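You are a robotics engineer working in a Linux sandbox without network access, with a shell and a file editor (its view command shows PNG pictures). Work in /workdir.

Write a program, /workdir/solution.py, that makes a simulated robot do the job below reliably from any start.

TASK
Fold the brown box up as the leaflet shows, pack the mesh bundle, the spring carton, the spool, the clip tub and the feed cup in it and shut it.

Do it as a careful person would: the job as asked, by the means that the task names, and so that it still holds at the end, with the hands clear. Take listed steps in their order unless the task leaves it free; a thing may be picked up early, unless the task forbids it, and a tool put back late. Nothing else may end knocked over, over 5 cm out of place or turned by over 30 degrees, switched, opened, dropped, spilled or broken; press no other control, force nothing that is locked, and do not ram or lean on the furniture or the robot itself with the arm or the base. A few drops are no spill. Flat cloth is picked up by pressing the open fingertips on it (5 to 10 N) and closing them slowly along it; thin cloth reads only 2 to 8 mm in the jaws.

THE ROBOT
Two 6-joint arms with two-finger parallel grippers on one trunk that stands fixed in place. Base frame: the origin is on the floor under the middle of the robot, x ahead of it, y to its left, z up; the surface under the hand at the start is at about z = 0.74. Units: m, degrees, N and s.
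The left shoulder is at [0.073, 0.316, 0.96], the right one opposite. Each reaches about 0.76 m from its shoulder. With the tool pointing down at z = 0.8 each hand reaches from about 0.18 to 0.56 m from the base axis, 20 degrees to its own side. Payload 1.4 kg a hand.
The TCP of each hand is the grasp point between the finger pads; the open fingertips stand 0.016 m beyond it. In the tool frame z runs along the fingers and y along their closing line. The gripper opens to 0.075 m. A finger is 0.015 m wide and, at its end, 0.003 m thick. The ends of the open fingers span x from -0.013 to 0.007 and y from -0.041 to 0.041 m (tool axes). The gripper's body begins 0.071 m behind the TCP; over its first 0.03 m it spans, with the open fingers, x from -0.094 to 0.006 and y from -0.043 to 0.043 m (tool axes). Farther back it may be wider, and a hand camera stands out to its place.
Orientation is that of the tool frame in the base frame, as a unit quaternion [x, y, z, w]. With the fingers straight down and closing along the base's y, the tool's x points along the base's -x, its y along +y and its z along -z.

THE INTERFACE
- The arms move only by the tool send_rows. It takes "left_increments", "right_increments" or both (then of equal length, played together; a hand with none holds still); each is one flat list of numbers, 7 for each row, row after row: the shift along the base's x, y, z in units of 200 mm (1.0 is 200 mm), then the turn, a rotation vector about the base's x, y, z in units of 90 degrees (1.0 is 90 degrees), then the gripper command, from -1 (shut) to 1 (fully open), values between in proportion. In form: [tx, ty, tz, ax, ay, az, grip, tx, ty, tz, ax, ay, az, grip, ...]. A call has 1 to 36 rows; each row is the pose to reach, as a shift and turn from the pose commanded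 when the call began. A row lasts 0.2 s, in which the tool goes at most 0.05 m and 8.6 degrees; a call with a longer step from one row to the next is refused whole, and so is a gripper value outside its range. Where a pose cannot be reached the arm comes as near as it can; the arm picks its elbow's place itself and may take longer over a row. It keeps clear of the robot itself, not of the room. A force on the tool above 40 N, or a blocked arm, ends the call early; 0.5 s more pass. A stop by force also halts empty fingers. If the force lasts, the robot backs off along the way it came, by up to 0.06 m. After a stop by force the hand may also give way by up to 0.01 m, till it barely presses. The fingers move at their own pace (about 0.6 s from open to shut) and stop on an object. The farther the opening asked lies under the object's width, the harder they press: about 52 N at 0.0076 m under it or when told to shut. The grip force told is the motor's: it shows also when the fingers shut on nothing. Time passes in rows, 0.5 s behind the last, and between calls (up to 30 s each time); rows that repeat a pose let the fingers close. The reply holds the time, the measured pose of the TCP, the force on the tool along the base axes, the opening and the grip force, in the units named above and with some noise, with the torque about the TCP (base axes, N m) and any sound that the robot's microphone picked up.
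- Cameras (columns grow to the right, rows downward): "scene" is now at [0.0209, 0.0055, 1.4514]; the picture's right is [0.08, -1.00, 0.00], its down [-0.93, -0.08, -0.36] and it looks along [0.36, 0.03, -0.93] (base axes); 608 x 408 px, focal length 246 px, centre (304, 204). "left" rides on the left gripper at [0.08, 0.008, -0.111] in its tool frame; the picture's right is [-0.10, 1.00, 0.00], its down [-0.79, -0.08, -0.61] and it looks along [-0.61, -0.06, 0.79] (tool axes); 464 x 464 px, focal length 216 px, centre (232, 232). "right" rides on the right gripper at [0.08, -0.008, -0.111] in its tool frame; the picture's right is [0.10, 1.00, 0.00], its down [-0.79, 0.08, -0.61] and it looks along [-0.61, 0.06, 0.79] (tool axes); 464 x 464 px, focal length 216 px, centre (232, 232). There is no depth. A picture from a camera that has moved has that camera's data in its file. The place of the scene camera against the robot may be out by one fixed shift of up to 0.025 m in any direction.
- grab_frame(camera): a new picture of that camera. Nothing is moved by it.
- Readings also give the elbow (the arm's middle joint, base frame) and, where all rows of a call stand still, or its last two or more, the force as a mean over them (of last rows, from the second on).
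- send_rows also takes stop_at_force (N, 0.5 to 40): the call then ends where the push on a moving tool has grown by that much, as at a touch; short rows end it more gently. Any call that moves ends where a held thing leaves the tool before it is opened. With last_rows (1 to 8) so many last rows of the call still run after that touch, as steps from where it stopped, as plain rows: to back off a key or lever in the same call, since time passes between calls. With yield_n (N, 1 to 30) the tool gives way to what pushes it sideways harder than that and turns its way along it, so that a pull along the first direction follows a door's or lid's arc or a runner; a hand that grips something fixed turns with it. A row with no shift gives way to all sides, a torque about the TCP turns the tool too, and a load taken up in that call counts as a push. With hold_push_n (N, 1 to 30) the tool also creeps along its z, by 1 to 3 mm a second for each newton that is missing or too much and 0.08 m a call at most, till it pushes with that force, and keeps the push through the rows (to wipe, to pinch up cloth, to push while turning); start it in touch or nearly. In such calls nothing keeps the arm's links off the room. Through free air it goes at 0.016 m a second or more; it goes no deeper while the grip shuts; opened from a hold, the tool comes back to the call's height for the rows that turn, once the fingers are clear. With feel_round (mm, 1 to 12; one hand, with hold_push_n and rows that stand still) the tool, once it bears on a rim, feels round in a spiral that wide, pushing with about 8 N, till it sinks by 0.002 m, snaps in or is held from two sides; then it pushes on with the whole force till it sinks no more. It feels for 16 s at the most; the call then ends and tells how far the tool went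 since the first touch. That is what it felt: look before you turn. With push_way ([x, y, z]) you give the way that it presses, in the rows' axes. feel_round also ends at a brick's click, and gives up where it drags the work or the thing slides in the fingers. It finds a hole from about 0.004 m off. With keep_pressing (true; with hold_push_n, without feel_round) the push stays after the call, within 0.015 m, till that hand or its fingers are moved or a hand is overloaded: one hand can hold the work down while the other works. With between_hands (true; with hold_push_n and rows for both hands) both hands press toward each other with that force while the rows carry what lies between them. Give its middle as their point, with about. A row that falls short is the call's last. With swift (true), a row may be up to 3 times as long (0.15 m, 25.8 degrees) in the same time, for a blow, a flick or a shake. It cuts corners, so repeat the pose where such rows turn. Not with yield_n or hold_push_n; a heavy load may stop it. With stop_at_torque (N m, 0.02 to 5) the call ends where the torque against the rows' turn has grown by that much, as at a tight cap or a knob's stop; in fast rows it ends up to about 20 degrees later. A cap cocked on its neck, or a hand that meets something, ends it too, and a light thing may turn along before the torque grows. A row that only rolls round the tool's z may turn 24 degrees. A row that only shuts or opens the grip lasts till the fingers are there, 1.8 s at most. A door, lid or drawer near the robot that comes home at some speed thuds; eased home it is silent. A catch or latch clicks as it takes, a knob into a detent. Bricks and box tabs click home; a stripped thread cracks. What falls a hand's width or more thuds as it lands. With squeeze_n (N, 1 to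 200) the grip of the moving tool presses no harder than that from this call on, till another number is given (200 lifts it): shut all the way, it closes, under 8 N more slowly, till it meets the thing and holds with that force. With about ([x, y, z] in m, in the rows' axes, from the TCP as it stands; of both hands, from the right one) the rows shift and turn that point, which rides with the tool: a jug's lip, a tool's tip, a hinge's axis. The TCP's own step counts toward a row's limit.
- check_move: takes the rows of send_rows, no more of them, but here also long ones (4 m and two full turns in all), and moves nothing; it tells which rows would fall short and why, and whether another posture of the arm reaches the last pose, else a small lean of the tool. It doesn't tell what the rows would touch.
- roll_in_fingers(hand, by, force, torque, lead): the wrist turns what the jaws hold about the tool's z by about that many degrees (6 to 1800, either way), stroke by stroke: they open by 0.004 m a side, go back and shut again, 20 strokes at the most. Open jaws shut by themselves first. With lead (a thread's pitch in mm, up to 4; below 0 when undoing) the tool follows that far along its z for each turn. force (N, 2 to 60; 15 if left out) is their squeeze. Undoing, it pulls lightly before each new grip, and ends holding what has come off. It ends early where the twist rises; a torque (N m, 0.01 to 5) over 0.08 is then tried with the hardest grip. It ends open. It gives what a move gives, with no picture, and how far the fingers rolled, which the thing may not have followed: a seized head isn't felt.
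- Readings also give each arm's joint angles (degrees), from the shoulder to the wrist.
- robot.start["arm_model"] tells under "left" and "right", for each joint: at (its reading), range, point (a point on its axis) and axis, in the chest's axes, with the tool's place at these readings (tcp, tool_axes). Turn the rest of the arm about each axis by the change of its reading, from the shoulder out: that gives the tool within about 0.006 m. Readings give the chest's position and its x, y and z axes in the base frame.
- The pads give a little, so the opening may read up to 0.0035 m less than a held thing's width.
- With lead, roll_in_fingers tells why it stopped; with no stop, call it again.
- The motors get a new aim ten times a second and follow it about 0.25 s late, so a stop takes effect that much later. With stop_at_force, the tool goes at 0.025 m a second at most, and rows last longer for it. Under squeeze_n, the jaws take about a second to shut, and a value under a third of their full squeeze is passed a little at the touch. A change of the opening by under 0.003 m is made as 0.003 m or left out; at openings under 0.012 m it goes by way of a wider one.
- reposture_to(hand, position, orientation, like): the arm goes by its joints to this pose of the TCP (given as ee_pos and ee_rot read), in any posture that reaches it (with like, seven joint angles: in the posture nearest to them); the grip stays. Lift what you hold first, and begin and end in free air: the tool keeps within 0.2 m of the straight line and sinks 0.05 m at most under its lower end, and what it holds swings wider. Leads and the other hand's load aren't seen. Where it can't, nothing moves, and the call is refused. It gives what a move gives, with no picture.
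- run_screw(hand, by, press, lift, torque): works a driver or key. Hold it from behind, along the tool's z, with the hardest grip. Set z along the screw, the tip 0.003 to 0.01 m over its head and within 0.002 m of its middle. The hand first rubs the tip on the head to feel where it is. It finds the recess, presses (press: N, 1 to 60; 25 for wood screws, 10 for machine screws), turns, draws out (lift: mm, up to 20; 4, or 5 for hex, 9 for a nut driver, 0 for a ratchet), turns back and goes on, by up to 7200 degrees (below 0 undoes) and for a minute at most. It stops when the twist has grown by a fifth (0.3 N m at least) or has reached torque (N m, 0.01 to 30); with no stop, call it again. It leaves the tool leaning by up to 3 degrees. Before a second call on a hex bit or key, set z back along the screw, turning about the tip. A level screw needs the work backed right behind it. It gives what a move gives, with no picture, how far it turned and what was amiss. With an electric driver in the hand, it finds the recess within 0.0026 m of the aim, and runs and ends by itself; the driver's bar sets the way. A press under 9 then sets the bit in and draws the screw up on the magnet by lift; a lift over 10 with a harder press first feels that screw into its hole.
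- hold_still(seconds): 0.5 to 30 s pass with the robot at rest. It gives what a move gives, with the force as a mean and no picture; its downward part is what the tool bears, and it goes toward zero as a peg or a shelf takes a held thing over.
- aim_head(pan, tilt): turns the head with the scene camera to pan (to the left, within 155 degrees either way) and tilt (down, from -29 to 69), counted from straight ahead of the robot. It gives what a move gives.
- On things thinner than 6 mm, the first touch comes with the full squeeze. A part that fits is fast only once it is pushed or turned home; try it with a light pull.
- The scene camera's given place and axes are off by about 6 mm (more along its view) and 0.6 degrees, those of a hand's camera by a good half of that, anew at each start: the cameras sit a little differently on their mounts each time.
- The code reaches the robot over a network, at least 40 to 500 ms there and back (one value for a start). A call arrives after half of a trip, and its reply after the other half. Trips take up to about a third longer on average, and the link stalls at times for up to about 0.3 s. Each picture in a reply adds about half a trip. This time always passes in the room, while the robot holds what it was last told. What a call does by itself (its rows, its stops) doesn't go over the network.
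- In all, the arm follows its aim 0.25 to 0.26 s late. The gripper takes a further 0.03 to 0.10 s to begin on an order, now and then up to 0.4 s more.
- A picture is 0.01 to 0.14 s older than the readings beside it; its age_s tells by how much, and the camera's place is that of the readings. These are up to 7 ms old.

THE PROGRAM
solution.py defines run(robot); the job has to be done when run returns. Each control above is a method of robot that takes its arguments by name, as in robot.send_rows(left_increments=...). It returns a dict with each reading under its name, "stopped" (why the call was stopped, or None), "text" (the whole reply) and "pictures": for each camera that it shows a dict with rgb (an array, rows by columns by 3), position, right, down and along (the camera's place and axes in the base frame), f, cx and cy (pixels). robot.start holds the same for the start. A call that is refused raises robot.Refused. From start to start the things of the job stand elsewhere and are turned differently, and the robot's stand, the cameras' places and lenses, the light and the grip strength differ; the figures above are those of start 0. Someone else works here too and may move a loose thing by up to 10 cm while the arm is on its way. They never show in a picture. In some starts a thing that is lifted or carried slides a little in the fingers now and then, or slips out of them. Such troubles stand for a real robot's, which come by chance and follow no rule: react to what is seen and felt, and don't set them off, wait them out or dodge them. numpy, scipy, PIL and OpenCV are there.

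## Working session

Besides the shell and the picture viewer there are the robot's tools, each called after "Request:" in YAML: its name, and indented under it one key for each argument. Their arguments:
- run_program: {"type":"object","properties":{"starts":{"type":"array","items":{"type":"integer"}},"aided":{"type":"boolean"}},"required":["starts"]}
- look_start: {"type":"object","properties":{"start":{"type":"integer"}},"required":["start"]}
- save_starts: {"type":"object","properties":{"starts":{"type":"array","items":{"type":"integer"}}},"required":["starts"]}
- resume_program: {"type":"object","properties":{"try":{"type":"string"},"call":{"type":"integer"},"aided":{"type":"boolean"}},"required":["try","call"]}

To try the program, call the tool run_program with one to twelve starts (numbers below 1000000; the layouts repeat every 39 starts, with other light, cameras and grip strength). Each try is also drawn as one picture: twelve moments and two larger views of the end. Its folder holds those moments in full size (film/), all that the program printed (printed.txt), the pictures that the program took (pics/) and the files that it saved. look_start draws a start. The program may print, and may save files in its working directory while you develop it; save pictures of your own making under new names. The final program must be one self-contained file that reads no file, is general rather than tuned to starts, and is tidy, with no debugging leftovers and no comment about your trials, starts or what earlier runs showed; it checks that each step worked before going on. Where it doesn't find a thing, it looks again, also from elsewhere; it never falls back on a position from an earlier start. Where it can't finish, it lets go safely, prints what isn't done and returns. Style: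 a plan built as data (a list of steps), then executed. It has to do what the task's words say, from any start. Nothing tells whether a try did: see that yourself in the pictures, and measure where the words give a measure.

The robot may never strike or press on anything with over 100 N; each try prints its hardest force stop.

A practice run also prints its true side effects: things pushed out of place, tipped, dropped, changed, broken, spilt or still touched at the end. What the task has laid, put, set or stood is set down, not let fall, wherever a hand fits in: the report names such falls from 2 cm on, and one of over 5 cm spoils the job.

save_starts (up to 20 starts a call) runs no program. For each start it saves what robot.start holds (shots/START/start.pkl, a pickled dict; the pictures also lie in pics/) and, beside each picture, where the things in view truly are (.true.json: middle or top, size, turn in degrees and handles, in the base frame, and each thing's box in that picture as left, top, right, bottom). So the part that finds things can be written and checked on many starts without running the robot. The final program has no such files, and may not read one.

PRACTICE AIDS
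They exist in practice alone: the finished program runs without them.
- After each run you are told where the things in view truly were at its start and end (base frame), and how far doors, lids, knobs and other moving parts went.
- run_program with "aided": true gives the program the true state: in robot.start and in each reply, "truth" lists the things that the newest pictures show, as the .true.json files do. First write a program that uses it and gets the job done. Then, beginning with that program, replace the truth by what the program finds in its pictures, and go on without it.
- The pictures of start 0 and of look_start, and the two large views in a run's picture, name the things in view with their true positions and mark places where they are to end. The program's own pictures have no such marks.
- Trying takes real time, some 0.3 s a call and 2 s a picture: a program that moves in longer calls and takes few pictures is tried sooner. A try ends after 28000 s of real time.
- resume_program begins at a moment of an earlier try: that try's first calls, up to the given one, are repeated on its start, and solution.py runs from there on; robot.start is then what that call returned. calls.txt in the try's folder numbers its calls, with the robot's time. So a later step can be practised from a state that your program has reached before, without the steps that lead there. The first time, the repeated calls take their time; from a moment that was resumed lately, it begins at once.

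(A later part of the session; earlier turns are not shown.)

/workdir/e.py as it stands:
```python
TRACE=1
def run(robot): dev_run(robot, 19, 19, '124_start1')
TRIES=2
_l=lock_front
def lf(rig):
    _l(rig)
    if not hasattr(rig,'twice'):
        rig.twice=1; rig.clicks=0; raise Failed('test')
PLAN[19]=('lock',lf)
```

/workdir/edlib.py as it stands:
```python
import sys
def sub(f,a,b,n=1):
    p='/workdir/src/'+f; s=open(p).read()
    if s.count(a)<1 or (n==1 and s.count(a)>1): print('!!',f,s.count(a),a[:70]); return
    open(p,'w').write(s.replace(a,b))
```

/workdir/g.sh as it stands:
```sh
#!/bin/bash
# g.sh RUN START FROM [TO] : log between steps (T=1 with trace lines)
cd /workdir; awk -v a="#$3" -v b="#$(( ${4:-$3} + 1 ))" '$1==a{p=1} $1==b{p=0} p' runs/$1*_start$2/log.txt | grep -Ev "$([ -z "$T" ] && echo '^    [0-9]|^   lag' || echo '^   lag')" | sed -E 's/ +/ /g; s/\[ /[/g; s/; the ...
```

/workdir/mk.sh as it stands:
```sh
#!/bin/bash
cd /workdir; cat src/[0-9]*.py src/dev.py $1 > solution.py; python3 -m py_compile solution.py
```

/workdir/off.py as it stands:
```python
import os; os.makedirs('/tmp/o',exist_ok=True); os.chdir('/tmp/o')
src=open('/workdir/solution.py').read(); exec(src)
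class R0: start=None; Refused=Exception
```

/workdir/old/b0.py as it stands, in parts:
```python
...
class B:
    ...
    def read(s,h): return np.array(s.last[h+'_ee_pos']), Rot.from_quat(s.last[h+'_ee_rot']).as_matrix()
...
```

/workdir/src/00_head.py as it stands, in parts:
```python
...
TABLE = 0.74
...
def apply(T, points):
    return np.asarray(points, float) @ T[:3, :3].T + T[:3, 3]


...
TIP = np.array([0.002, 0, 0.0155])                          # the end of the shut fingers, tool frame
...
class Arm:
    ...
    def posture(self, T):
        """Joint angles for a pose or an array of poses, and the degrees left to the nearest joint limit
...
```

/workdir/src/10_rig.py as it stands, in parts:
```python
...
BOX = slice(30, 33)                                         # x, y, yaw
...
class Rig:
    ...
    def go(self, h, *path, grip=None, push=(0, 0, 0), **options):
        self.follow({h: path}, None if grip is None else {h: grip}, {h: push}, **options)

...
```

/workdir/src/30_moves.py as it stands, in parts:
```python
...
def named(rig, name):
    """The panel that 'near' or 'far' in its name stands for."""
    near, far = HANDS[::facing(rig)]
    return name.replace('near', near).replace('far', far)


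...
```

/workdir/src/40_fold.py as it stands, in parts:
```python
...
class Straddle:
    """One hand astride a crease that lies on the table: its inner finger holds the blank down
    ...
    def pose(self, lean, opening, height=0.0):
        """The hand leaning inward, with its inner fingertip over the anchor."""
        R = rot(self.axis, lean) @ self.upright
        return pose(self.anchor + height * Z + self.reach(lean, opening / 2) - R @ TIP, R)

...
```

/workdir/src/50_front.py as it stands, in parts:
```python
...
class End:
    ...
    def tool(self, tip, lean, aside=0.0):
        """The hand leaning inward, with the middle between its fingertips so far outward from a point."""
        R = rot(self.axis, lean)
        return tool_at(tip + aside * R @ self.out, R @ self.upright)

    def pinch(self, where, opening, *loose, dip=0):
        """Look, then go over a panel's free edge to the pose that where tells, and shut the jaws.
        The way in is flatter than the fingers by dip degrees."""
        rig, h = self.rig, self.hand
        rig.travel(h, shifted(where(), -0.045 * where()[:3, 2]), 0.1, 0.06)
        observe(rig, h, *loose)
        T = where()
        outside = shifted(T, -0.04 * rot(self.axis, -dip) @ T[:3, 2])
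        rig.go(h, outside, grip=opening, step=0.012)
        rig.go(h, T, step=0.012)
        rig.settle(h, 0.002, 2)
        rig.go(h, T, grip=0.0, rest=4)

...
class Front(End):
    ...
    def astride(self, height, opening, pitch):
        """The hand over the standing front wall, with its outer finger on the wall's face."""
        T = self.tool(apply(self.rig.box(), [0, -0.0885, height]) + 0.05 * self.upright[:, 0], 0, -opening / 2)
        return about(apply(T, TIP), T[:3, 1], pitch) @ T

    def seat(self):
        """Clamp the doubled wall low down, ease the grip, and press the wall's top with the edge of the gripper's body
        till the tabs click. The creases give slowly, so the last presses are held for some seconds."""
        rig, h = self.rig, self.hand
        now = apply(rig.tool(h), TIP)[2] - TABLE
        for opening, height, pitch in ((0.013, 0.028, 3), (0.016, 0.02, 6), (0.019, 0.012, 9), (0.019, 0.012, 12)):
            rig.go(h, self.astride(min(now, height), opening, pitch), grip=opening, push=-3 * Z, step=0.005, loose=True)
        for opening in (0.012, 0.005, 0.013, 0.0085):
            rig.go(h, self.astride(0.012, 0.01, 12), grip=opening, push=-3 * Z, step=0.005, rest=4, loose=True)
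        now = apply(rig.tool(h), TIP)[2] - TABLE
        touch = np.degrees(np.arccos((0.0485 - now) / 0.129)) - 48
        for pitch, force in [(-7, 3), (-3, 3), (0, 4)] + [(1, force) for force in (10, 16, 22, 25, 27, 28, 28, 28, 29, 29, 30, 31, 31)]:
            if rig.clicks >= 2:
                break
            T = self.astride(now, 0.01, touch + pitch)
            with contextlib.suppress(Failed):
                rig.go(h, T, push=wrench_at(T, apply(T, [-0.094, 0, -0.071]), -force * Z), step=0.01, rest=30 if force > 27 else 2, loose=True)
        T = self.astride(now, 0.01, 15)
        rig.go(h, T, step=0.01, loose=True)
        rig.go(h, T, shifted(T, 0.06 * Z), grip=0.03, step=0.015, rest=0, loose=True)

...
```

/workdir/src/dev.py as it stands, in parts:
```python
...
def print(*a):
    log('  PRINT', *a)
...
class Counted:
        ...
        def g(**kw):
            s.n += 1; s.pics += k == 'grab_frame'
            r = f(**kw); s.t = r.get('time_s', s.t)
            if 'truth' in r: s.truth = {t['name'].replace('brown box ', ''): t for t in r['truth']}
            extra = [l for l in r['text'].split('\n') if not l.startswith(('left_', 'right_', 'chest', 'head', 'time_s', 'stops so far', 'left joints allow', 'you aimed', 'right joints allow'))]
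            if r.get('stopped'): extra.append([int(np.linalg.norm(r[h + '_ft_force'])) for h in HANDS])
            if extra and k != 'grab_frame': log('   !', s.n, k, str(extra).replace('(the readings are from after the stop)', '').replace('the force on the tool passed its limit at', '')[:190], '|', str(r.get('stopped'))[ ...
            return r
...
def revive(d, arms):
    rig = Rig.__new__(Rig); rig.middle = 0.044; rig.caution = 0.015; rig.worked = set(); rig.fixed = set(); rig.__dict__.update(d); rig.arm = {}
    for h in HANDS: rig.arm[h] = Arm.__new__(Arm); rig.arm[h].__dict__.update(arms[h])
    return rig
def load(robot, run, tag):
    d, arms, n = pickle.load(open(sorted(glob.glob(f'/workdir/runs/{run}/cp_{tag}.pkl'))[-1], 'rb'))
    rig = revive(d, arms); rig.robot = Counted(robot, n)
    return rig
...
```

Request:
resume_program:
  try: "124_start1"
  call: 375
  aided: true

```text
start 1: the program ran to its end; ended at 1000 s after 161 calls; force stops 0; side effects: none; picture: runs/126_start1/film.png
truly, at the start (base frame, m): brown box middle [0.415, 0.15, 0.741], turned 178.0 degrees; mesh bundle middle [0.348, 0.585, 0.75], turned -149.0 degrees; brown box inside top [0.415, 0.148, 0.743], turned 178.0 degrees; spring carton middle [0.326, -0.288, 0.753], turned 168.0 degrees; spool middle [0.384, 0.412, 0.752], turned 147.0 degrees; clip tub middle [0.543, 0.544, 0.754], turned -57.0 degrees; feed cup middle [0.507, -0.275, 0.755], turned 118.0 degrees; brown box right front ear middle [0.305, 0.263, 0.741], turned to -0.0 degrees (shut 90.0, open 0.0); brown box inner wall middle [0.419, 0.307, 0.741], turned to 0.0 degrees (shut 90.0, open 0.0); brown box wall top middle [0.419, 0.283, 0.741], turned to -0.0 degrees (shut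 90.0, open 0.0); brown box lid flap middle [0.406, -0.16, 0.741], turned to 0.0 degrees (shut 90.0, open 0.0); brown box front wall middle [0.418, 0.258, 0.741], turned to -0.0 degrees (shut 90.0, open 0.0); brown box right side middle [0.302, 0.153, 0.741], turned to 0.0 degrees (shut 90.0, open 0.0); brown box right lid wing middle [0.306, -0.062, 0.741], turned to 0.0 degrees (shut 90.0, open 0.0); brown box left front ear middle [0.531, 0.257, 0.741], turned to -0.0 degrees (shut 90.0, open 0.0); brown box lid middle [0.409, -0.062, 0.741], turned to 0.0 degrees (shut 90.0, open 0.0)
truly, at the end (base frame, m): brown box middle [0.397, 0.144, 0.741], turned 180.0 degrees; mesh bundle middle [0.348, 0.585, 0.75], turned -149.0 degrees; brown box inside top [0.397, 0.142, 0.743], turned 180.0 degrees; spring carton middle [0.418, -0.344, 0.753], turned 180.0 degrees; spool middle [0.384, 0.412, 0.752], turned 147.0 degrees; clip tub middle [0.464, 0.417, 0.754], turned 33.0 degrees; feed cup middle [0.336, -0.344, 0.755], turned 117.0 degrees; brown box wall top middle [0.397, 0.228, 0.785], turned to 77.6 degrees (shut 90.0, open 0.0); brown box front wall middle [0.397, 0.231, 0.763], turned to 89.5 degrees (shut 90.0, open 0.0); brown box inner wall middle [0.397, 0.224, 0.765], turned to 101.2 degrees (shut 90.0, open 0.0); brown box right side middle [0.305, 0.145, 0.763], turned to 88.7 degrees (shut 90.0, open 0.0); brown box lid flap middle [0.395, -0.166, 0.742], turned to 0.1 degrees (shut 90.0, open 0.0); brown box right lid wing middle [0.292, -0.069, 0.742], turned to 0.1 degrees (shut 90.0, open 0.0)
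truly, parts that move: brown box right front ear turns from 90 (shut) to 0 (open) degrees: -0 at the start, -0 to 95.7 on the way, 89.5 at the end; brown box inner wall turns from 90 (shut) to 0 (open) degrees: 0 at the start, 0 to 126 on the way, 101.2 at the end; brown box wall top turns from 90 (shut) to 0 (open) degrees: -0 at the start, -0 to 79.4 on the way, 77.6 at the end; brown box lid flap turns from 90 (shut) to 0 (open) degrees: 0 at the start, 0 to 0.1 on the way, 0.1 at the end; brown box front wall turns from 90 (shut) to 0 (open) degrees: -0 at the start, -0 to 91.3 on the way, 89.5 at the end; brown box right side turns from 90 (shut) to 0 (open) degrees: 0 at the start, 0 to 88.7 on the way, 88.7 at the end; brown box right lid wing turns from 90 (shut) to 0 (open) degrees: 0 at the start, 0 to 0.2 on the way, 0.1 at the end; brown box left front ear turns from 90 (shut) to 0 (open) degrees: -0 at the start, -0 to 90.7 on the way, 89.5 at the end
```

```bash
cd /workdir; T=1 ./g.sh 126 1 19 | awk '/g 1[89]\./{f=1} f' | sed -E 's/\] \[[^]]*\] g/] g/; s/roll //' | cut -c1-100 | tail -62
```

```text
 501 H25 l [50.4 -89.1 28.1] g 19.1 10 -2 F [-1 -6 21] WT=44 IW=107
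 502 H25 l [50.3 -90.5 18.3] g 16.4 8 -2 F [0 -6 15] RFE=91 IW=113 WT=53 RS=87 LS=87
 ! 503 ['row 3 (left hand): LEFT', [1, 3]] 
 ! 504 ['row 1 (left hand): LEFT', [0, 0]] 
 505 B395,142,181.1 H1 l [50.4 -92.7 14 ] g 9.2 7 0 F [-1 1 0] IW=120 WT=58
 506 r [35.7 37.6 -2.6] g 74.5 0 1 F [1 2 22]
 507 H22 l [50.7 -93.1 13.8] g 9.2 7 0 F [0 0 0]
 508 H22 l [50.7 -92.7 13.8] g 8.4 35 0 F [-3 0 1]
 509 H23 l [50.7 -92.7 13.8] g 8.4 45 0 F [-3 0 1]
 510 H22 l [50.5 -93.9 13.8] g 11.3 3 1 F [3 -4 4] WT=56
 511 H23 l [50.5 -94.4 13.6] g 14.3 3 2 F [6 -3 5] IW=119 WT=53
 512 H22 l [50.2 -94.1 12.2] g 18.9 1 2 F [-1 1 2] IW=115
 513 H23 l [50.8 -93.7 12.2] g 19.1 2 2 F [4 -2 4]
 514 H22 l [50.7 -93.9 11.8] g 10.9 5 1 F [0 0 2] IW=120 WT=56
 515 H23 l [50.5 -93.4 11.7] g 8.4 38 1 F [0 0 3]
 516 H23 l [50.8 -94.4 11.8] g 12.8 2 1 F [0 -1 3] IW=118
 517 H23 l [50.7 -92.7 11.8] g 9.0 8 1 F [1 -1 2] IW=120 WT=59
 518 H22 l [51.7 -93 12.7] g 9.0 8 1 F [3 -1 4]
 519 H22 l [51.1 -93.4 12.7] g 9.0 8 1 F [9 -2 5] WT=60
 520 B397,144,179.8 H22 l [48.9 -95.2 17.2] g 9.0 9 1 F [9 -3 8] WT=61
 521 H21 l [49 -95.5 19 ] g 9.0 9 1 F [8 -2 14] IW=115 WT=65
 522 H22 l [49.2 -95.7 18.3] g 9.0 9 1 F [6 -2 19] IW=112 WT=68
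 523 H22 l [49 -96.1 17.6] g 9.2 10 1 F [3 -1 25] IW=102 WT=78 RS=89 LS=89
 ! 524 ['heard: click, click'] | None
 524 H22 l [50.6 -96.3 16.8] g 9.2 10 1 F [0 -1 27] WT=79
 525 H22 l [50.5 -97.3 11.1] g 9.2 10 1 F [-4 -2 -1]
 526 H22 l [49.6 -101.1 70.5] g 30.2 0 1 F [0 0 -1] WT=78
 527 H22 l [49.5 -101.1 70.6] g 30.2 0 1 F [1 0 -1]
 529 H22 l [50.2 -123.5 81 ] g 75.0 0 1 F [0 0 -2]
 531 l 120 0.78 (395 144 180) e[-3 0 -0.2] FW=85/90 WT=81/78 RBE=-0/-10
 532 r [36.7 83.5 73.2] g 74.5 0 0 F [-3 -3 -1] LFE=90
 PRINT lock: test
 533 l [157.9 -256.7 316.1] g 75.0 0 0 F [-3 1 2]
 534 r [37.1 84.2 73.3] g 74.5 0 0 F [-4 -2 -1]
 536 r [151.4 473.6 314.4] g 74.5 0 0 F [-1 -1 1]
 PRINT Not done: lock
#end @536 t1000 pics 7
```

```bash
cd /workdir; T=1 ./g.sh 126 1 19 | awk '/g 1[89]\./{f=1} f' | sed -E 's/\] \[[^]]*\] g/] g/; s/roll //' | cut -c1-110 | head -48
```

```text
 501 H25 l [50.4 -89.1 28.1] g 19.1 10 -2 F [-1 -6 21] WT=44 IW=107
 502 H25 l [50.3 -90.5 18.3] g 16.4 8 -2 F [0 -6 15] RFE=91 IW=113 WT=53 RS=87 LS=87
 ! 503 ['row 3 (left hand): LEFT', [1, 3]] 
 ! 504 ['row 1 (left hand): LEFT', [0, 0]] 
 505 B395,142,181.1 H1 l [50.4 -92.7 14 ] g 9.2 7 0 F [-1 1 0] IW=120 WT=58
 506 r [35.7 37.6 -2.6] g 74.5 0 1 F [1 2 22]
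 507 H22 l [50.7 -93.1 13.8] g 9.2 7 0 F [0 0 0]
 508 H22 l [50.7 -92.7 13.8] g 8.4 35 0 F [-3 0 1]
 509 H23 l [50.7 -92.7 13.8] g 8.4 45 0 F [-3 0 1]
 510 H22 l [50.5 -93.9 13.8] g 11.3 3 1 F [3 -4 4] WT=56
 511 H23 l [50.5 -94.4 13.6] g 14.3 3 2 F [6 -3 5] IW=119 WT=53
 512 H22 l [50.2 -94.1 12.2] g 18.9 1 2 F [-1 1 2] IW=115
 513 H23 l [50.8 -93.7 12.2] g 19.1 2 2 F [4 -2 4]
 514 H22 l [50.7 -93.9 11.8] g 10.9 5 1 F [0 0 2] IW=120 WT=56
 515 H23 l [50.5 -93.4 11.7] g 8.4 38 1 F [0 0 3]
 516 H23 l [50.8 -94.4 11.8] g 12.8 2 1 F [0 -1 3] IW=118
 517 H23 l [50.7 -92.7 11.8] g 9.0 8 1 F [1 -1 2] IW=120 WT=59
 518 H22 l [51.7 -93 12.7] g 9.0 8 1 F [3 -1 4]
 519 H22 l [51.1 -93.4 12.7] g 9.0 8 1 F [9 -2 5] WT=60
 520 B397,144,179.8 H22 l [48.9 -95.2 17.2] g 9.0 9 1 F [9 -3 8] WT=61
 521 H21 l [49 -95.5 19 ] g 9.0 9 1 F [8 -2 14] IW=115 WT=65
 522 H22 l [49.2 -95.7 18.3] g 9.0 9 1 F [6 -2 19] IW=112 WT=68
 523 H22 l [49 -96.1 17.6] g 9.2 10 1 F [3 -1 25] IW=102 WT=78 RS=89 LS=89
 ! 524 ['heard: click, click'] | None
 524 H22 l [50.6 -96.3 16.8] g 9.2 10 1 F [0 -1 27] WT=79
 525 H22 l [50.5 -97.3 11.1] g 9.2 10 1 F [-4 -2 -1]
 526 H22 l [49.6 -101.1 70.5] g 30.2 0 1 F [0 0 -1] WT=78
 527 H22 l [49.5 -101.1 70.6] g 30.2 0 1 F [1 0 -1]
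 529 H22 l [50.2 -123.5 81 ] g 75.0 0 1 F [0 0 -2]
 531 l 120 0.78 (395 144 180) e[-3 0 -0.2] FW=85/90 WT=81/78 RBE=-0/-10
 532 r [36.7 83.5 73.2] g 74.5 0 0 F [-3 -3 -1] LFE=90
 PRINT lock: test
 533 l [157.9 -256.7 316.1] g 75.0 0 0 F [-3 1 2]
 534 r [37.1 84.2 73.3] g 74.5 0 0 F [-4 -2 -1]
 536 r [151.4 473.6 314.4] g 74.5 0 0 F [-1 -1 1]
 PRINT Not done: lock
#end @536 t1000 pics 7
```

```bash
cd /workdir; T=1 ./g.sh 126 1 19 | sed -E 's/\] \[[^]]*\] g/] g/; s/roll //' | cut -c1-110 | awk '/PRINT/{print; n=12} NR>22&&!p{print} /PRINT/{p=1} p&&n-->0{print}' | head -64
```

```text
 397 H23 l [50.9 -89.2 33.1] g 41.8 0 -38 F [-4 -4 -1] IW=81
 398 H22 l [50.7 -88.7 33.5] g 37.8 0 -33 F [-3 -2 0] WT=4 IW=88
 399 H22 l [50.4 -87.8 33.2] g 34.7 0 -28 F [-2 -2 1] IW=95 FW=90
 400 H22 l [50.8 -88.6 31.7] g 33.8 0 -23 F [0 -1 2] RFE=91 WT=6 IW=102 LFE=91
 ! 401 ['row 2 (left hand): LEFT', [1, 5]] 
 402 H0 r [43.6 44.5 -3.2] g 74.3 0 1 F [5 4 24] IW=104
 403 H25 l [50 -89 35.5] g 31.1 0 -16 F [0 -1 2]
 404 H25 l [49.7 -88.3 36.5] g 28.1 1 -11 F [1 -2 5] IW=108
 405 H25 l [49.8 -87.9 37.2] g 26.2 7 -4 F [5 -2 12] WT=9 IW=110
 406 H25 l [49.9 -88.1 36.5] g 25.8 5 -3 F [3 -2 15]
 407 H26 l [49.8 -88.2 35.1] g 24.4 16 -3 F [3 -1 21] WT=11 IW=116 RS=82 LS=82
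 408 H24 l [50 -88.5 34.1] g 22.9 17 -2 F [1 0 24] IW=118
 409 H25 l [49.8 -88.4 33.2] g 20.4 22 -2 F [1 0 25] WT=15 IW=121 RS=84 LS=84
 410 H26 l [49.8 -88.7 32.5] g 17.6 25 -2 F [1 1 27] WT=20 IW=122
 411 H25 l [50.4 -86.9 32.8] g 12.8 31 -2 F [-1 0 14] WT=30 IW=126 RS=86 LS=86
 412 H24 l [50.3 -87 32.7] g 10.7 34 -2 F [0 0 14] WT=40
 413 H26 l [50.1 -86.9 32.7] g 8.8 59 -2 F [-1 0 13] WT=46
 414 H25 l [50.1 -88.3 27 ] g 14.1 7 0 F [4 -1 3] WT=40 IW=124
 415 H25 l [49.3 -88 25.3] g 15.3 5 1 F [3 0 6] WT=38
 416 H25 l [49.7 -87.3 20.5] g 17.4 4 1 F [3 -1 7]
 417 H24 l [49.6 -87.4 19.2] g 17.2 4 1 F [3 0 7] WT=40
 ! 418 ['row 5 (left hand): LEFT', [1, 5]] 
 419 H0 r [43.4 44.9 -3.6] g 74.3 0 1 F [3 3 25] WT=48
 420 H25 l [49.2 -88.6 19 ] g 12.6 5 0 F [0 1 6]
 421 H25 l [49.3 -87.6 18 ] g 8.4 29 0 F [1 1 6] IW=122 WT=57
 422 H26 l [50.6 -88.8 18.6] g 11.5 5 0 F [-1 0 1] WT=52
 423 H26 l [50.9 -87.7 18.8] g 9.2 11 0 F [-2 0 0] WT=57
 424 H25 l [51.2 -88.2 19.3] g 9.0 9 0 F [5 1 4] IW=120 WT=59
 425 H24 l [50.7 -88.3 19.9] g 9.0 9 0 F [10 -1 4]
 ! 426 ['row 3 (left hand): LEFT', [0, 4]] 
 427 B400,143,177.8 H2 r [40.4 38.9 -3.8] g 74.5 0 1 F [2 1 23] WT=60
 428 H23 l [40.9 -94 19.6] g 8.2 58 0 F [12 -3 8] RS=88
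 429 B401,144,177.2 H23 l [39.6 -94.2 20.3] g 8.2 59 0 F [15 -3 15] LS=88
 430 H22 l [39.5 -94.6 19.7] g 8.2 60 0 F [15 -3 21]
 431 H22 l [39.9 -95 18.1] g 8.2 59 1 F [15 -3 26]
 432 H22 l [40.6 -95.2 15.8] g 8.2 58 1 F [11 -3 28]
 433 H22 l [40.7 -95.5 15.3] g 8.2 59 1 F [13 -3 29]
 434 B403,144,176.8 H23 l [40.4 -95.5 14.6] g 8.2 59 1 F [11 -2 30] WT=61
 435 H22 l [40.6 -95.5 14.3] g 8.2 59 1 F [10 -2 30] IW=119
 436 H23 l [40.6 -95.5 14.2] g 8.2 60 1 F [9 -2 29]
 437 H22 l [40.8 -95.6 13.6] g 8.2 60 1 F [7 -2 31]
 438 H23 l [40.7 -95.6 13.5] g 8.2 59 1 F [6 0 30] WT=61
 439 H22 l [40.2 -95.5 13.3] g 8.2 59 1 F [10 -1 31]
 440 B405,143,177.0 H22 l [39.9 -95.4 13.1] g 8.2 59 1 F [6 -2 31]
 441 H22 l [39.9 -95.4 13.1] g 8.2 59 1 F [6 -1 32]
 442 B398,147,180.0 H22 l [46.7 -95.1 18.7] g 8.2 59 1 F [-7 -3 0]
 443 B398,147,180.0 H23 l [52.1 -100.8 77.5] g 30.7 0 1 F [-1 -1 -2] IW=72 RFE=82 WT=35 FW=52 RS=82 LS=80 LFE=
 444 H23 l [51.9 -100.8 77.6] g 30.7 0 1 F [1 0 -2]
 446 H23 l [50.2 -122.2 81.5] g 74.5 0 1 F [0 -1 -2]
 448 l 138 0.79 (389 141 180) e[-9 -6 0.4] FW=37/52 WT=28/35 RS=92/82 RFE=92/82 RBE=0/-10 LS=89/80 LFE=90/83
 449 B396,145,180.1 r [38.5 89.2 70.4] g 74.5 0 1 F [-4 -3 -1]
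 PRINT lock: the tabs have not caught
 PRINT lock: the tabs have not caught
 PRINT lock: the tabs have not caught
 450 l [148.5 -262.2 315.1] g 74.5 0 0 F [-1 0 2]
 451 r [39.5 90.9 78.9] g 74.5 0 1 F [2 2 -3]
 453 r [152.4 467.4 315.9] g 74.5 0 0 F [-1 0 3]
 454 s 399 0.97 (395 146 181) e[-2 1 0.5] WT=31/35 RS=88/82 RFE=95/82 LFE=92/83
 455 r [38.3 39.9 12.3] g 74.5 0 0 F [0 -1 2]
 456 r [42.5 44.5 -3.1] g 74.3 0 1 F [0 0 22]
 457 H21 l [49.2 -121.1 83.3] g 74.5 0 0 F [3 -2 1]
 459 l 138 0.78 (387 138 180) e[-9 -8 0.4] FW=32/52 WT=29/35 RS=92/82 RFE=90/82 RBE=-0/-10 LS=89/80
 460 H21 l [50.6 -161.4 28.4] g 74.5 0 -48 F [0 1 2]
 461 H21 l [52.1 -120.6 15.5] g 74.5 0 -48 F [-3 -2 -2]
```

```bash
cd /workdir; python3 - <<'E'
exec(open('/workdir/edlib.py').read())
sub('50_front.py', """        for opening in (0.012, 0.005, 0.013, 0.0085):
            rig.go(h, self.astride(0.012, 0.01, 12), grip=opening, push=-3 * Z, step=0.005, rest=4, loose=True)
""", """        rig.go(h, self.astride(0.012, 0.012, 12), push=-3 * Z, step=0.005, loose=True)
        clamp(0.012, 0.005)
""")
sub('50_front.py', """        rig, h = self.rig, self.hand
        now = apply(rig.tool(h), TIP)[2] - TABLE
        for opening, height, pitch in""", """        rig, h = self.rig, self.hand

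        def clamp(*openings):
            for opening in openings:
                rig.go(h, rig.goal[h], grip=opening, push=-3 * Z, step=0.005, rest=4, loose=True)
        now = apply(rig.tool(h), TIP)[2] - TABLE
        for opening, height, pitch in""")
sub('50_front.py', """                break
            T = self.astride(now, 0.01, touch + pitch)
""", """                break
            if rig.reply[h + '_grasp_force'] > 20:
                clamp(0.013, 0.0085)
            T = self.astride(now, 0.01, touch + pitch)
""")
sub('50_front.py', "self.astride(0.012, 0.012, 12), push", "self.astride(0.012, 0.01, 12), grip=0.012, push")
sub('50_front.py', "clamp(0.012, 0.005)", "clamp(0.005, 0.013, 0.0085)")
E
./mk.sh e.py
```

```text
(no output)
```

Request:
resume_program:
  try: "124_start1"
  call: 375
  aided: true

```text
start 1: the program ran to its end; ended at 946 s after 120 calls; force stops 0; side effects: none; picture: runs/127_start1/film.png
truly, at the start (base frame, m): brown box middle [0.415, 0.15, 0.741], turned 178.0 degrees; mesh bundle middle [0.348, 0.585, 0.75], turned -149.0 degrees; brown box inside top [0.415, 0.148, 0.743], turned 178.0 degrees; spring carton middle [0.326, -0.288, 0.753], turned 168.0 degrees; spool middle [0.384, 0.412, 0.752], turned 147.0 degrees; clip tub middle [0.543, 0.544, 0.754], turned -57.0 degrees; feed cup middle [0.507, -0.275, 0.755], turned 118.0 degrees; brown box right front ear middle [0.305, 0.263, 0.741], turned to -0.0 degrees (shut 90.0, open 0.0); brown box inner wall middle [0.419, 0.307, 0.741], turned to 0.0 degrees (shut 90.0, open 0.0); brown box wall top middle [0.419, 0.283, 0.741], turned to -0.0 degrees (shut 90.0, open 0.0); brown box lid flap middle [0.406, -0.16, 0.741], turned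 to 0.0 degrees (shut 90.0, open 0.0); brown box front wall middle [0.418, 0.258, 0.741], turned to -0.0 degrees (shut 90.0, open 0.0); brown box right side middle [0.302, 0.153, 0.741], turned to 0.0 degrees (shut 90.0, open 0.0); brown box right lid wing middle [0.306, -0.062, 0.741], turned to 0.0 degrees (shut 90.0, open 0.0); brown box left front ear middle [0.531, 0.257, 0.741], turned to -0.0 degrees (shut 90.0, open 0.0); brown box lid middle [0.409, -0.062, 0.741], turned to 0.0 degrees (shut 90.0, open 0.0)
truly, at the end (base frame, m): brown box middle [0.399, 0.143, 0.741], turned 179.0 degrees; mesh bundle middle [0.348, 0.585, 0.75], turned -149.0 degrees; brown box inside top [0.399, 0.142, 0.743], turned 179.0 degrees; spool middle [0.384, 0.412, 0.752], turned 147.0 degrees; clip tub middle [0.464, 0.417, 0.754], turned 33.0 degrees; brown box wall top middle [0.401, 0.227, 0.785], turned to 83.7 degrees (shut 90.0, open 0.0); brown box right front ear middle [0.336, 0.228, 0.763], turned to 89.5 degrees (shut 90.0, open 0.0); brown box inner wall middle [0.401, 0.223, 0.764], turned to 95.3 degrees (shut 90.0, open 0.0); brown box front wall middle [0.401, 0.23, 0.763], turned to 89.3 degrees (shut 90.0, open 0.0); brown box back wall middle [0.396, 0.035, 0.742], turned to 0.1 degrees (shut 90.0, open 0.0); brown box left back ear middle [0.488, 0.033, 0.763], turned to 0.8 degrees (shut 90.0, open 0.0); brown box right side middle [0.307, 0.146, 0.763], turned to 88.9 degrees (shut 90.0, open 0.0); brown box right back ear middle [0.3, 0.039, 0.763], turned to -10.5 degrees (shut 90.0, open 0.0); brown box left side middle [0.491, 0.141, 0.763], turned to 88.9 degrees (shut 90.0, open 0.0); brown box lid middle [0.394, -0.068, 0.742], turned to -0.2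 degrees (shut 90.0, open 0.0); brown box right lid wing middle [0.29, -0.068, 0.742], turned to 0.1 degrees (shut 90.0, open 0.0)
truly, parts that move: brown box right front ear turns from 90 (shut) to 0 (open) degrees: -0 at the start, -0 to 90.8 on the way, 89.5 at the end; brown box inner wall turns from 90 (shut) to 0 (open) degrees: 0 at the start, 0 to 125.3 on the way, 95.3 at the end; brown box wall top turns from 90 (shut) to 0 (open) degrees: -0 at the start, -0 to 85.4 on the way, 83.7 at the end; brown box lid flap turns from 90 (shut) to 0 (open) degrees: 0 at the start, 0 to 0.1 on the way, 0.1 at the end; brown box front wall turns from 90 (shut) to 0 (open) degrees: -0 at the start, -0 to 90.8 on the way, 89.3 at the end; brown box right side turns from 90 (shut) to 0 (open) degrees: 0 at the start, 0 to 88.9 on the way, 88.9 at the end; brown box right lid wing turns from 90 (shut) to 0 (open) degrees: 0 at the start, 0 to 0.2 on the way, 0.1 at the end; brown box left front ear turns from 90 (shut) to 0 (open) degrees: -0 at the start, -0 to 90.8 on the way, 89.5 at the end
```

```bash
cd /workdir; T=1 ./g.sh 127 1 19 | awk '/g 1[789]\./{f=1} f' | sed -E 's/\] \[[^]]*\] g/] g/; s/roll //' | cut -c1-100 | awk 'NR>8' | head -70
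```

```text
 ! 416 ['row 2 (left hand): LEFT', [4, 3]] 
 417 H2 r [43.7 44.7 -3.2] g 74.3 0 1 F [3 3 25] WT=51
 418 H25 l [50.1 -88 15.5] g 12.4 5 0 F [0 0 5]
 419 H25 l [50.3 -87.1 14.8] g 8.4 34 0 F [1 1 5] WT=57
 420 H24 l [51.2 -88.7 15.3] g 11.5 5 0 F [-2 1 1] IW=121 WT=53
 421 H25 l [51.3 -87.6 15.6] g 9.2 10 0 F [0 0 1] WT=57
 422 H25 l [51.2 -88 16.5] g 9.0 9 0 F [3 -1 4]
 423 H25 l [51.3 -88.2 16.9] g 9.0 9 0 F [7 -1 6] WT=60
 ! 424 ['row 3 (left hand): LEFT', [0, 3]] 
 425 B397,141,179.4 H0 r [42.7 42.9 -3.7] g 74.3 0 1 F [0 0 24] IW=119 WT=60
 426 H24 l [48.7 -90.4 21.8] g 8.2 59 0 F [10 -2 9]
 427 H25 l [48.4 -90.8 22.5] g 11.5 6 0 F [7 0 7] IW=116 WT=58
 428 H24 l [48.5 -90.1 22.6] g 8.8 11 0 F [4 -1 7] IW=120
 ! 429 ['row 6 (left hand): LEFT', [2, 4]] 
 430 H1 r [42.5 42.1 -3.6] g 74.3 0 1 F [3 3 25] WT=65 IW=115
 431 H24 l [48.7 -91.1 23.7] g 8.4 49 -1 F [1 0 13]
 432 H24 l [48.3 -91 24.3] g 11.8 6 -1 F [2 0 8] WT=65 IW=108
 ! 433 ['row 5 (left hand): LEFT', [1, 5]] 
 434 H1 r [42.7 41.7 -3.7] g 74.3 0 1 F [0 1 23] WT=65 IW=115
 435 H23 l [48.2 -90.8 24.8] g 8.4 50 -1 F [5 -2 8]
 436 H24 l [48.6 -90.9 23.4] g 8.4 49 -1 F [-1 0 19]
 437 H24 l [48.3 -91.1 24 ] g 13.4 0 -1 F [0 -1 8] WT=70 IW=102
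 ! 438 ['row 5 (left hand): LEFT', [1, 5]] 
 439 H1 r [42.6 41.2 -3.7] g 74.3 0 1 F [1 2 23] WT=69 IW=112
 440 H23 l [48.2 -91.1 24.6] g 8.6 49 -1 F [6 -1 9]
 441 H23 l [49.6 -91.3 22.1] g 8.4 48 -1 F [-1 -1 25]
 ! 442 ['heard: click, click'] | None
 442 H23 l [48.3 -91.9 22.9] g 12.6 0 -1 F [0 -1 9] WT=82 IW=97 RS=89 LS=89
 443 H24 l [48 -91 23.1] g 9.0 28 -1 F [-2 -1 8]
 444 H23 l [50.1 -91.4 20.6] g 9.0 29 -1 F [-2 -1 26]
 445 H24 l [47.6 -92.2 20.6] g 9.0 28 0 F [-5 -2 3]
 446 H25 l [50.1 -99.9 73.2] g 29.8 0 1 F [-1 0 -3] WT=80
 447 H24 l [50 -99.9 73.3] g 29.8 0 1 F [0 0 -2]
 449 H24 l [49.4 -122.4 81.8] g 75.0 0 1 F [-1 1 -1]
 451 l 129 0.82 (395 143 179) e[-2 0 0.2] FW=86/89 IW=102/99 RBE=0/-10
 452 r [42.2 92.4 68.5] g 74.5 0 1 F [-3 -4 0]
 PRINT lock: test
 453 l [159.3 -257.6 314.6] g 75.0 0 0 F [-2 0 2]
 454 r [42.5 92.9 68.4] g 74.5 0 1 F [-2 -3 -1]
 456 r [150 472 315.3] g 74.5 0 0 F [-1 0 1]
 457 s 463 0.97 (397 144 180) e[-0 3 0.6]
 458 r [39.1 39.3 12.8] g 74.5 0 0 F [-1 0 2]
 459 r [44.3 45.1 -3.2] g 74.5 0 1 F [0 1 22]
 460 H22 l [50.7 -120.7 82.7] g 75.0 0 0 F [3 -1 1]
 462 l 163 0.84 (393 143 179) e[-4 1 0.1] FW=86/89 RBE=-0/-10
 463 H21 l [51.6 -98.4 29 ] g 29.8 0 0 F [-1 -1 2]
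 464 H22 l [53 -90.1 24.8] g 13.0 0 1 F [3 -2 0]
 465 H23 l [51 -89.7 16.3] g 16.0 0 1 F [3 0 0]
 466 H22 l [50.3 -90 8.5] g 19.1 0 1 F [6 -1 2]
 467 H22 l [49.7 -89.9 7.2] g 19.1 0 1 F [4 0 1]
 468 H22 l [48 -91.5 6.9] g 12.2 0 0 F [-1 1 1] WT=80
 469 H22 l [48 -89.7 6.7] g 8.6 41 0 F [-2 1 1] IW=101
 470 H22 l [47.9 -91.5 6.7] g 12.6 0 0 F [-2 1 0] WT=78
 471 H22 l [48 -89.7 6.6] g 8.8 31 0 F [-2 1 1] IW=103
 472 H22 l [48 -91.7 6.6] g 12.8 0 0 F [-2 0 0] WT=76
 473 H21 l [48.1 -89.9 6.6] g 9.2 10 0 F [-2 0 0]
 474 H22 l [48.9 -89.4 7.1] g 9.2 10 0 F [3 -1 3]
 475 H22 l [49.3 -89.6 7.5] g 9.2 9 0 F [4 -2 5]
 476 B398,143,178.7 H22 l [47.4 -90.6 10.6] g 9.2 9 0 F [8 -1 8]
 477 H22 l [48 -90.9 12.2] g 9.2 10 0 F [10 -1 14]
 478 H21 l [48.2 -91.1 11.7] g 9.2 10 1 F [9 -2 20] WT=78
 479 H22 l [48.4 -91.1 11 ] g 9.2 10 1 F [7 -2 25] WT=79
 480 H21 l [50.4 -91.7 10 ] g 9.2 10 1 F [4 -1 27] WT=79
 481 H21 l [52.2 -92 7.7] g 9.2 10 1 F [3 0 28] IW=101 WT=80
 482 H22 l [52.3 -92.1 7.5] g 9.2 10 1 F [3 0 27] WT=81
 483 H22 l [52.2 -92.4 7.5] g 9.2 9 1 F [1 0 29]
 484 H21 l [52.2 -92.4 7.5] g 9.2 10 1 F [1 0 28]
 485 H21 l [52.2 -92.4 7.2] g 9.2 10 1 F [3 -1 30] IW=98 WT=82
 486 H21 l [52.3 -92.4 7.2] g 9.2 10 1 F [3 0 30] WT=83
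 487 H21 l [52.1 -92.4 7.1] g 9.2 10 1 F [3 0 30] WT=83
```

```bash
cd /workdir; python3 - <<'E'
exec(open('/workdir/edlib.py').read())
sub('50_front.py', """                clamp(0.013, 0.0085)
""", """                clamp(0.012, *[0.0085] * (force < 20))
""")
E
./g.sh 124 10 12 | cut -c1-140 | head -22; echo; ./g.sh 124 14 29 | cut -c1-140 | head; echo; T=1 ./g.sh 124 6 12 | grep -B3 -A1 "PRINT" | cut -c1-140 | head -14; echo; T=1 ./g.sh 124 18 14 | grep -B4 -A1 "PRINT" | cut -c1-140; echo;  T=1 ./g.sh 124 14 11 | grep -B4 -A1 "PRINT" | cut -c1-140; ./g.sh 124 31 6 | cut -c1-140
```

```text
#12 fold the near side up @221 t483
 223 l 97 0.97 (401 135 181) e[8 -4 -0.5]
 237 l 101 0.97 (398 136 181) e[7 -3 -0.5] RS=22/19
 255 l 101 0.97 (395 136 182) e[7 -3 -0.4] RS=35/33
 ! 262 ['row 13 (left hand): 40 N ', [2, 0]] 
 268 l NOFIT 29 0.56 (395 136 182) e[-21 -3 0.9] RS=35/47
 269 s NOFIT 83 0.69 (315 104 214) e[-101 -35 32.9] RS=35/47
 269 l NOFIT 36 0.9 (395 136 182) e[-21 -3 0.9] RS=35/47
 PRINT fold the near side up: the box is not to be made out
 273 s 243 0.99 (424 139 180) e[8 -0 -0.5]
 275 l 99 0.93 (424 137 180) e[7 -3 -0.4] RS=47/47
 286 l 94 0.92 (422 137 180) e[7 -2 -0.4] RS=76/74
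 ! 290 ['row 2 (left hand): 40 N ', [1, 0]] 
 296 l 96 0.95 (421 138 180) e[7 -2 -0.5] RS=76/74
 307 l 90 0.94 (418 137 181) e[7 -3 -0.3] RS=83/80 RFE=-0/-7 RBE=-0/-7

#29 pack the clip tub @782 t1554
 784 l clip t q1.18 [529 426] e[10 -6]
 791 l 94 0.89 (389 5 182) e[5 -4 -0.5] LBE=95/91 LLW=93/88
 800 l clip t q1.23 [435 41] e[6 -6]
 PRINT pack the clip tub: the clip tub is not in its place
 802 s 339 0.88 (387 6 182) e[4 -3 -0.1] BW=35/29 L=-8/-1 RLW=83/88 LLW=97/88
 804 l clip t q1.23 [436 42] e[7 -5]
 811 l 103 0.94 (388 5 182) e[4 -4 -0.9] BW=35/29 LBE=97/91 LLW=94/88
 820 l clip t q1.23 [437 40] e[6 -4]

 245 r [-145.4 -1.5 0.1] [-87 -1.1 3 ] g 58.5 0 -3 F [-2 1 8]
 ! 246 ['row 1 (right hand): 40 N ', [0, 1]] 
 246 B389,-120,0.2 r [-143.1 -2.1 1.4] [-90.6 -1.8 3.9] g 52.6 0 -3 F [0 0 1]
 PRINT fold the near side up: row 1 (right hand): the force on the tool passed its limit at 40 N (the readings are from after the stop)
 247 r [-154.2 -2.1 0.9] [-79.4 -1.7 4.5] g 74.9 0 -3 F [-1 0 0]
--
 260 r [-140.7 1.5 0.4] [-82.3 1.2 3.7] g 58.5 0 -3 F [-3 0 10]
 ! 261 ['row 1 (right hand): 40 N ', [0, 1]] 
 261 B386,-120,0.1 r [-138 1.3 1.5] [-88.1 1 4 ] g 49.9 0 -3 F [0 1 -1]
 PRINT fold the near side up: row 1 (right hand): the force on the tool passed its limit at 40 N (the readings are from after the stop)
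 262 r [-150.5 1.6 0.8] [-75.7 1.2 4.6] g 74.9 0 -3 F [-1 0 0]

 342 H21 l [108.2 -116.5 57.9] g 0.0 41 -8 F [1 0 1]
 343 l 141 0.99 (359 140 182) e[-8 -2 -0.8] RFE=-6/-7
 ! 344 ['row 4 (left hand): 40 N ', [0, 1]] 
 344 B370,140,182.8 l [112.5 -115.4 40.2] g 0.0 0 -5 F [0 0 0] RS=71 FW=1
 PRINT turn the front ears in: row 4 (left hand): the force on the tool passed its limit at 40 N (the readings are from after the stop)
 345 B374,138,182.0 l [128.2 -124.4 38.6] [101.4 -111.3 40.9] g 29.9 0 -4 F [1 -1 2]

 210 l [-142.1 -1.7 -0.2] [-82.8 -1.9 3.6] g 59.5 0 -4 F [6 -3 3]
 211 l [-153.7 2.6 22.3] [-94.1 2.4 23.3] g 59.6 0 -1 F [4 -2 2]
 ! 212 ['row 2 (left hand): 40 N ', [1, 0]] 
 212 l [-142.8 -2.7 -0.2] [-83.4 -2.7 3.8] g 59.5 0 -4 F [-1 0 0]
 PRINT fold the far side up: row 2 (left hand): the force on the tool passed its limit at 40 N (the readings are from after the stop)
 213 l [-148.9 -3.3 -0.6] [-74.6 -3.2 4.7] g 74.5 0 -4 F [-1 0 -1]
#6 get the spool out of the way @49 t87
 53 l spool q1.00 [709 257] e[-20 9]
 ! 58 ['row 7 (left hand): LEFT', [3, 0]] 
 64 s spool q1.25 [705 256] e[-9 5]
 PRINT get the spool out of the way: the spool slipped out
 65 s 247 0.98 (452 -34 33) e[-6 2 0.8]
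 68 l spool q1.02 [695 260] e[-19 9]
 81 l spool q1.10 [424 373] e[-10 8]
```

```bash
cd /workdir; T=1 ./g.sh 124 14 11 | grep -B16 "PRINT" | cut -c1-140; cat > t1.py <<'E'
exec(open('/workdir/off.py').read())
import pickle, builtins; print=builtins.print
d, arms, n = pickle.load(open('/workdir/runs/124_start14/cp_11.pkl','rb'))
rig = revive(d, arms); g=Straddle(rig, named(rig,'far side')); print(g.hand, g.way, rig.state[BOX]*1000, rig.edge)
for lean in (0,20,40): print(rig.arm[g.hand].posture(g.pose(lean,0.045)))
E
python3 t1.py
```

```text
 198 l [-143.8 0.2 -0.7] [-84.2 -0 2.2] g 59.7 0 -3 F [-7 3 7]
 199 l [-134.7 -0.2 -1.5] [-89.4 -0.3 0.9] g 45.3 3 -3 F [-4 2 8]
 200 l [-132.6 -1 -5.1] [-88.4 -1 -2 ] g 44.3 0 -4 F [1 1 28]
 201 l [-132.5 -1.1 -4.6] [-93.2 -1.1 -2.2] g 39.3 21 -4 F [2 -1 29]
 ! 202 ['row 22 (left hand): the arm was blocked (hand on something outside)', [2, 0]] 
 202 l [-124 -2.3 32.4] [-97.7 -2 8.7] g 35.4 0 42 F [-2 1 1] LS=17
 203 l [-152.8 -2.7 -0 ] [-92.3 -3.8 -0.1] g 60.5 0 0 F [2 0 18] LS=14
 204 l [-140.9 -4.1 1.1] [-80.4 -5.3 4.2] g 60.6 0 -3 F [-10 5 -2]
 205 l [-135.9 -6.4 42.7] [-75.5 -7.5 47.4] g 60.6 0 -4 F [-1 1 -1]
 207 l [-133.2 -2.8 57.3] [-58.6 -2.7 60.1] g 74.6 0 -2 F [2 -1 -2]
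 208 l 84 0.82 (418 108 180) e[7 -2 -0.6] LS=12/14
 209 l [-149.2 3.7 14.4] [-89.6 3.5 16.3] g 59.6 0 -2 F [-1 0 2]
 210 l [-142.1 -1.7 -0.2] [-82.8 -1.9 3.6] g 59.5 0 -4 F [6 -3 3]
 211 l [-153.7 2.6 22.3] [-94.1 2.4 23.3] g 59.6 0 -1 F [4 -2 2]
 ! 212 ['row 2 (left hand): 40 N ', [1, 0]] 
 212 l [-142.8 -2.7 -0.2] [-83.4 -2.7 3.8] g 59.5 0 -4 F [-1 0 0]
 PRINT fold the far side up: row 2 (left hand): the force on the tool passed its limit at 40 N (the readings are from after the stop)
left -1 [ 417.8  108.2 3147.6] 0.306
(array([ 26.4,  65.3,  54.7,  58.2,  86.4, -63.2]), np.float64(25.934153871668023))
(array([ 30.1,  48. ,  90.7,  22. ,  96.5, -61.3]), np.float64(56.66975315917926))
(array([ 34.5,  42.3, 113.3, -12.2, 108. , -62.6]), np.float64(55.386299962087215))
```

```bash
cd /workdir; sed -n '200,213p' runs/124_start14/calls.txt; grep -nE "^ +(! )?20[2-8] |lag 20" runs/124_start14/log.txt | cut -c1-250; grep -c reposture runs/124_*/calls.txt | tr '\n' ' '; grep -ih "refus" runs/124_*/calls.txt | head
```

```text
200 412.1 s send_rows
201 418.8 s send_rows
202 424.3 s send_rows
203 428.6 s send_rows
204 430.7 s send_rows
205 431.8 s send_rows
206 432.6 s reposture_to
207 434.9 s send_rows
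208 435.0 s grab_frame
209 436.9 s send_rows
210 438.1 s send_rows
211 439.1 s send_rows
212 440.2 s send_rows
213 441.6 s send_rows
235:   ! 202 send_rows ['stopped in row 22 (left hand): the arm was blocked (hand on something outside); the commanded pose is now the measured one', [2, 0]] | stopped in row 22 (left hand): the arm w
236:   lag 202 132 23 2.0
237:    202  l [-124.    -2.3   32.4] [-97.7  -2.    8.7] g 35.4 0 roll 42 F [-2  1  1] LS=17
238:    203  l [-152.8   -2.7   -0. ] [-92.3  -3.8  -0.1] g 60.5 0 roll 0 F [ 2  0 18] LS=14
239:    204  l [-140.9   -4.1    1.1] [-80.4  -5.3   4.2] g 60.6 0 roll -3 F [-10   5  -2]
240:    205  l [-135.9   -6.4   42.7] [-75.5  -7.5  47.4] g 60.6 0 roll -4 F [-1  1 -1]
241:    207  l [-133.2   -2.8   57.3] [-58.6  -2.7  60.1] g 74.6 0 roll -2 F [ 2 -1 -2]
242:  208 l  84 0.82 (418 108 180) e[7 -2 -0.6] LS=12/14
runs/124_start1/calls.txt:12 runs/124_start10/calls.txt:16 runs/124_start14/calls.txt:9 runs/124_start18/calls.txt:12 runs/124_start19/calls.txt:10 runs/124_start20/calls.txt:10 runs/124_start31/calls.txt:13 runs/124_start4/calls.txt:12 runs/124_start6/calls.txt:8 runs/124_start7/calls.txt:10 
```

```bash
cd /workdir; T=1 ./g.sh 124 14 11 | sed -n '1,9p' | cut -c1-120; echo ...; T=1 ./g.sh 124 14 11 | grep -A40 "PRINT" | cut -c1-120 | sed -n '5,40p'
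```

```text
#11 fold the far side up @190 t392
 191 l [-138.1 2.2 72.1] [-63.2 1.9 72.2] g 74.9 0 0 F [-1 0 0]
 192 l 98 0.88 (417 108 181) e[7 -2 -0.4]
 193 l [-147.3 1.8 14.5] [-87.4 1.8 16.3] g 60.0 0 -2 F [-1 1 1]
 194 l [-145.5 0.7 8.8] [-85.5 0.7 11.5] g 60.0 0 -3 F [-1 2 1]
 195 l [-140.6 -1.6 0.7] [-80.7 -1.6 4.3] g 60.0 0 -3 F [0 0 1]
 196 l [-148.7 2 13.9] [-88.7 1.9 15.9] g 60.0 0 -2 F [-2 2 -2]
 197 l [-142.4 -0.5 -3.3] [-82.8 -0.6 -0.2] g 59.7 0 -3 F [8 -3 17]
 198 l [-143.8 0.2 -0.7] [-84.2 -0 2.2] g 59.7 0 -3 F [-7 3 7]
...
 217 l [175.6 -295.3 316.2] [176.1 -220.7 316 ] g 74.6 0 0 F [-2 0 3]
 218 s 236 0.98 (417 107 180) e[6 -2 -0.8]
 219 l [-139.8 1.4 73.4] [-65.2 1.4 72.9] g 74.6 0 0 F [2 -1 1]
 220 l 94 0.85 (417 108 180) e[6 -2 -0.6] LS=9/14
 221 l [-146.5 0.9 12.9] [-86.9 0.9 14.9] g 59.6 0 -2 F [-5 3 -2]
 222 l [-146.5 0.1 12.5] [-86.9 0.2 14.7] g 59.6 0 -2 F [-1 0 2]
 223 l [-143.4 -1.3 5.2] [-83.9 -1.3 8.3] g 59.6 0 -3 F [3 0 1]
 224 l [-142.6 -1.7 1.7] [-83.1 -1.7 4.9] g 59.6 0 -3 F [-1 0 0]
 225 l [-141.5 -2.4 -3.3] [-82.3 -2.2 0.3] g 59.3 0 -3 F [2 -1 19]
 226 l [-143.1 -3.2 -1.8] [-83.6 -2.9 1 ] g 59.5 0 -3 F [-2 1 6]
 227 B411,110,180.7 l [-133.7 -3.8 -1.1] [-89.1 -3.4 1.1] g 44.7 1 -3 F [-3 2 6]
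 228 l [-132.8 -3.6 -4.3] [-88.4 -3.3 -1.4] g 44.5 0 -4 F [7 -1 25]
 229 l [-131.8 -3.6 -4.6] [-89.9 -3.3 -1.9] g 42.0 16 -4 F [3 -1 25]
 ! 230 ['row 22 (left hand): the arm was blocked (hand on something outside)', [1, 0]] 
 230 l [-123.1 -3.1 31 ] [-96.3 -2.8 7.9] g 35.4 0 41 F [-1 1 0] LS=27
 231 l [-151.1 -2.9 -0.5] [-91.4 -3.7 -0.2] g 59.7 0 0 F [5 -2 17]
 232 l [-142.9 -6.6 5.9] [-83.2 -7.3 9 ] g 59.8 0 -3 F [-10 4 -1]
 233 l [-141.4 -6.2 42.8] [-81.7 -6.8 46.3] g 59.8 0 -3 F [1 -1 0]
 235 l [-130.2 -2.9 56 ] [-55.4 -3.1 59.5] g 74.8 0 -3 F [3 -2 -2]
 236 l 60 0.83 (420 107 180) e[7 -3 -0.2] LS=24/27
 237 l [-140.1 -0 1.8] [-83.3 -0.4 5.1] g 56.8 0 -3 F [-2 1 1]
 238 l [-152.2 3.6 28.7] [-95.4 3.5 29 ] g 56.8 0 0 F [3 -1 1]
 239 l [-141.4 -1.4 2 ] [-84.7 -1.4 5 ] g 56.8 0 -3 F [-1 0 0]
 240 l [-146.7 1.2 15.7] [-90 1.3 17.4] g 56.8 0 -2 F [2 -1 -1]
 241 l [-140.6 -1.4 -2.9] [-84.2 -1.1 0.5] g 56.5 0 -3 F [3 0 20]
 242 l [-143.7 -0.1 0.2] [-87.1 0.4 2.6] g 56.6 0 -2 F [-6 2 7]
 243 B415,111,180.1 l [-130.9 -1.8 -1.2] [-89.1 -1.4 1.2] g 41.9 1 -3 F [-3 2 7]
 244 l [-129.3 -2 -4 ] [-88 -1.6 -1.2] g 41.4 0 -4 F [2 0 25]
 245 l [-121.5 -2.7 -3.9] [-91.7 -2.3 -1.6] g 29.9 6 -4 F [1 -1 27] LS=43
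 246 l [-107 -3.9 16.6] [-85 -4 -1] g 28.2 0 39 F [-2 1 16] LS=88
 247 l [-148.3 -1.2 -0.2] [-91.5 -1.2 0.1] g 56.8 0 0 F [-2 1 15] LS=45
 248 l [-142.9 -4.2 4.2] [-86.1 -4.2 5.4] g 56.8 0 -1 F [-2 0 -2]
 249 l [-136.2 -2.8 60.2] [-61.4 -2.5 62.1] g 74.8 0 -2 F [2 -1 -3]
 250 l 73 0.92 (423 109 180) e[8 -2 -0.4] LS=46/45
 251 l [-130.4 -0.1 7.4] [-55.6 -0.2 10.4] g 74.8 0 -2 F [-1 1 1]
 252 l [-127.7 -1.4 0.3] [-53 -1.4 4.2] g 74.8 0 -3 F [7 -3 2]
```

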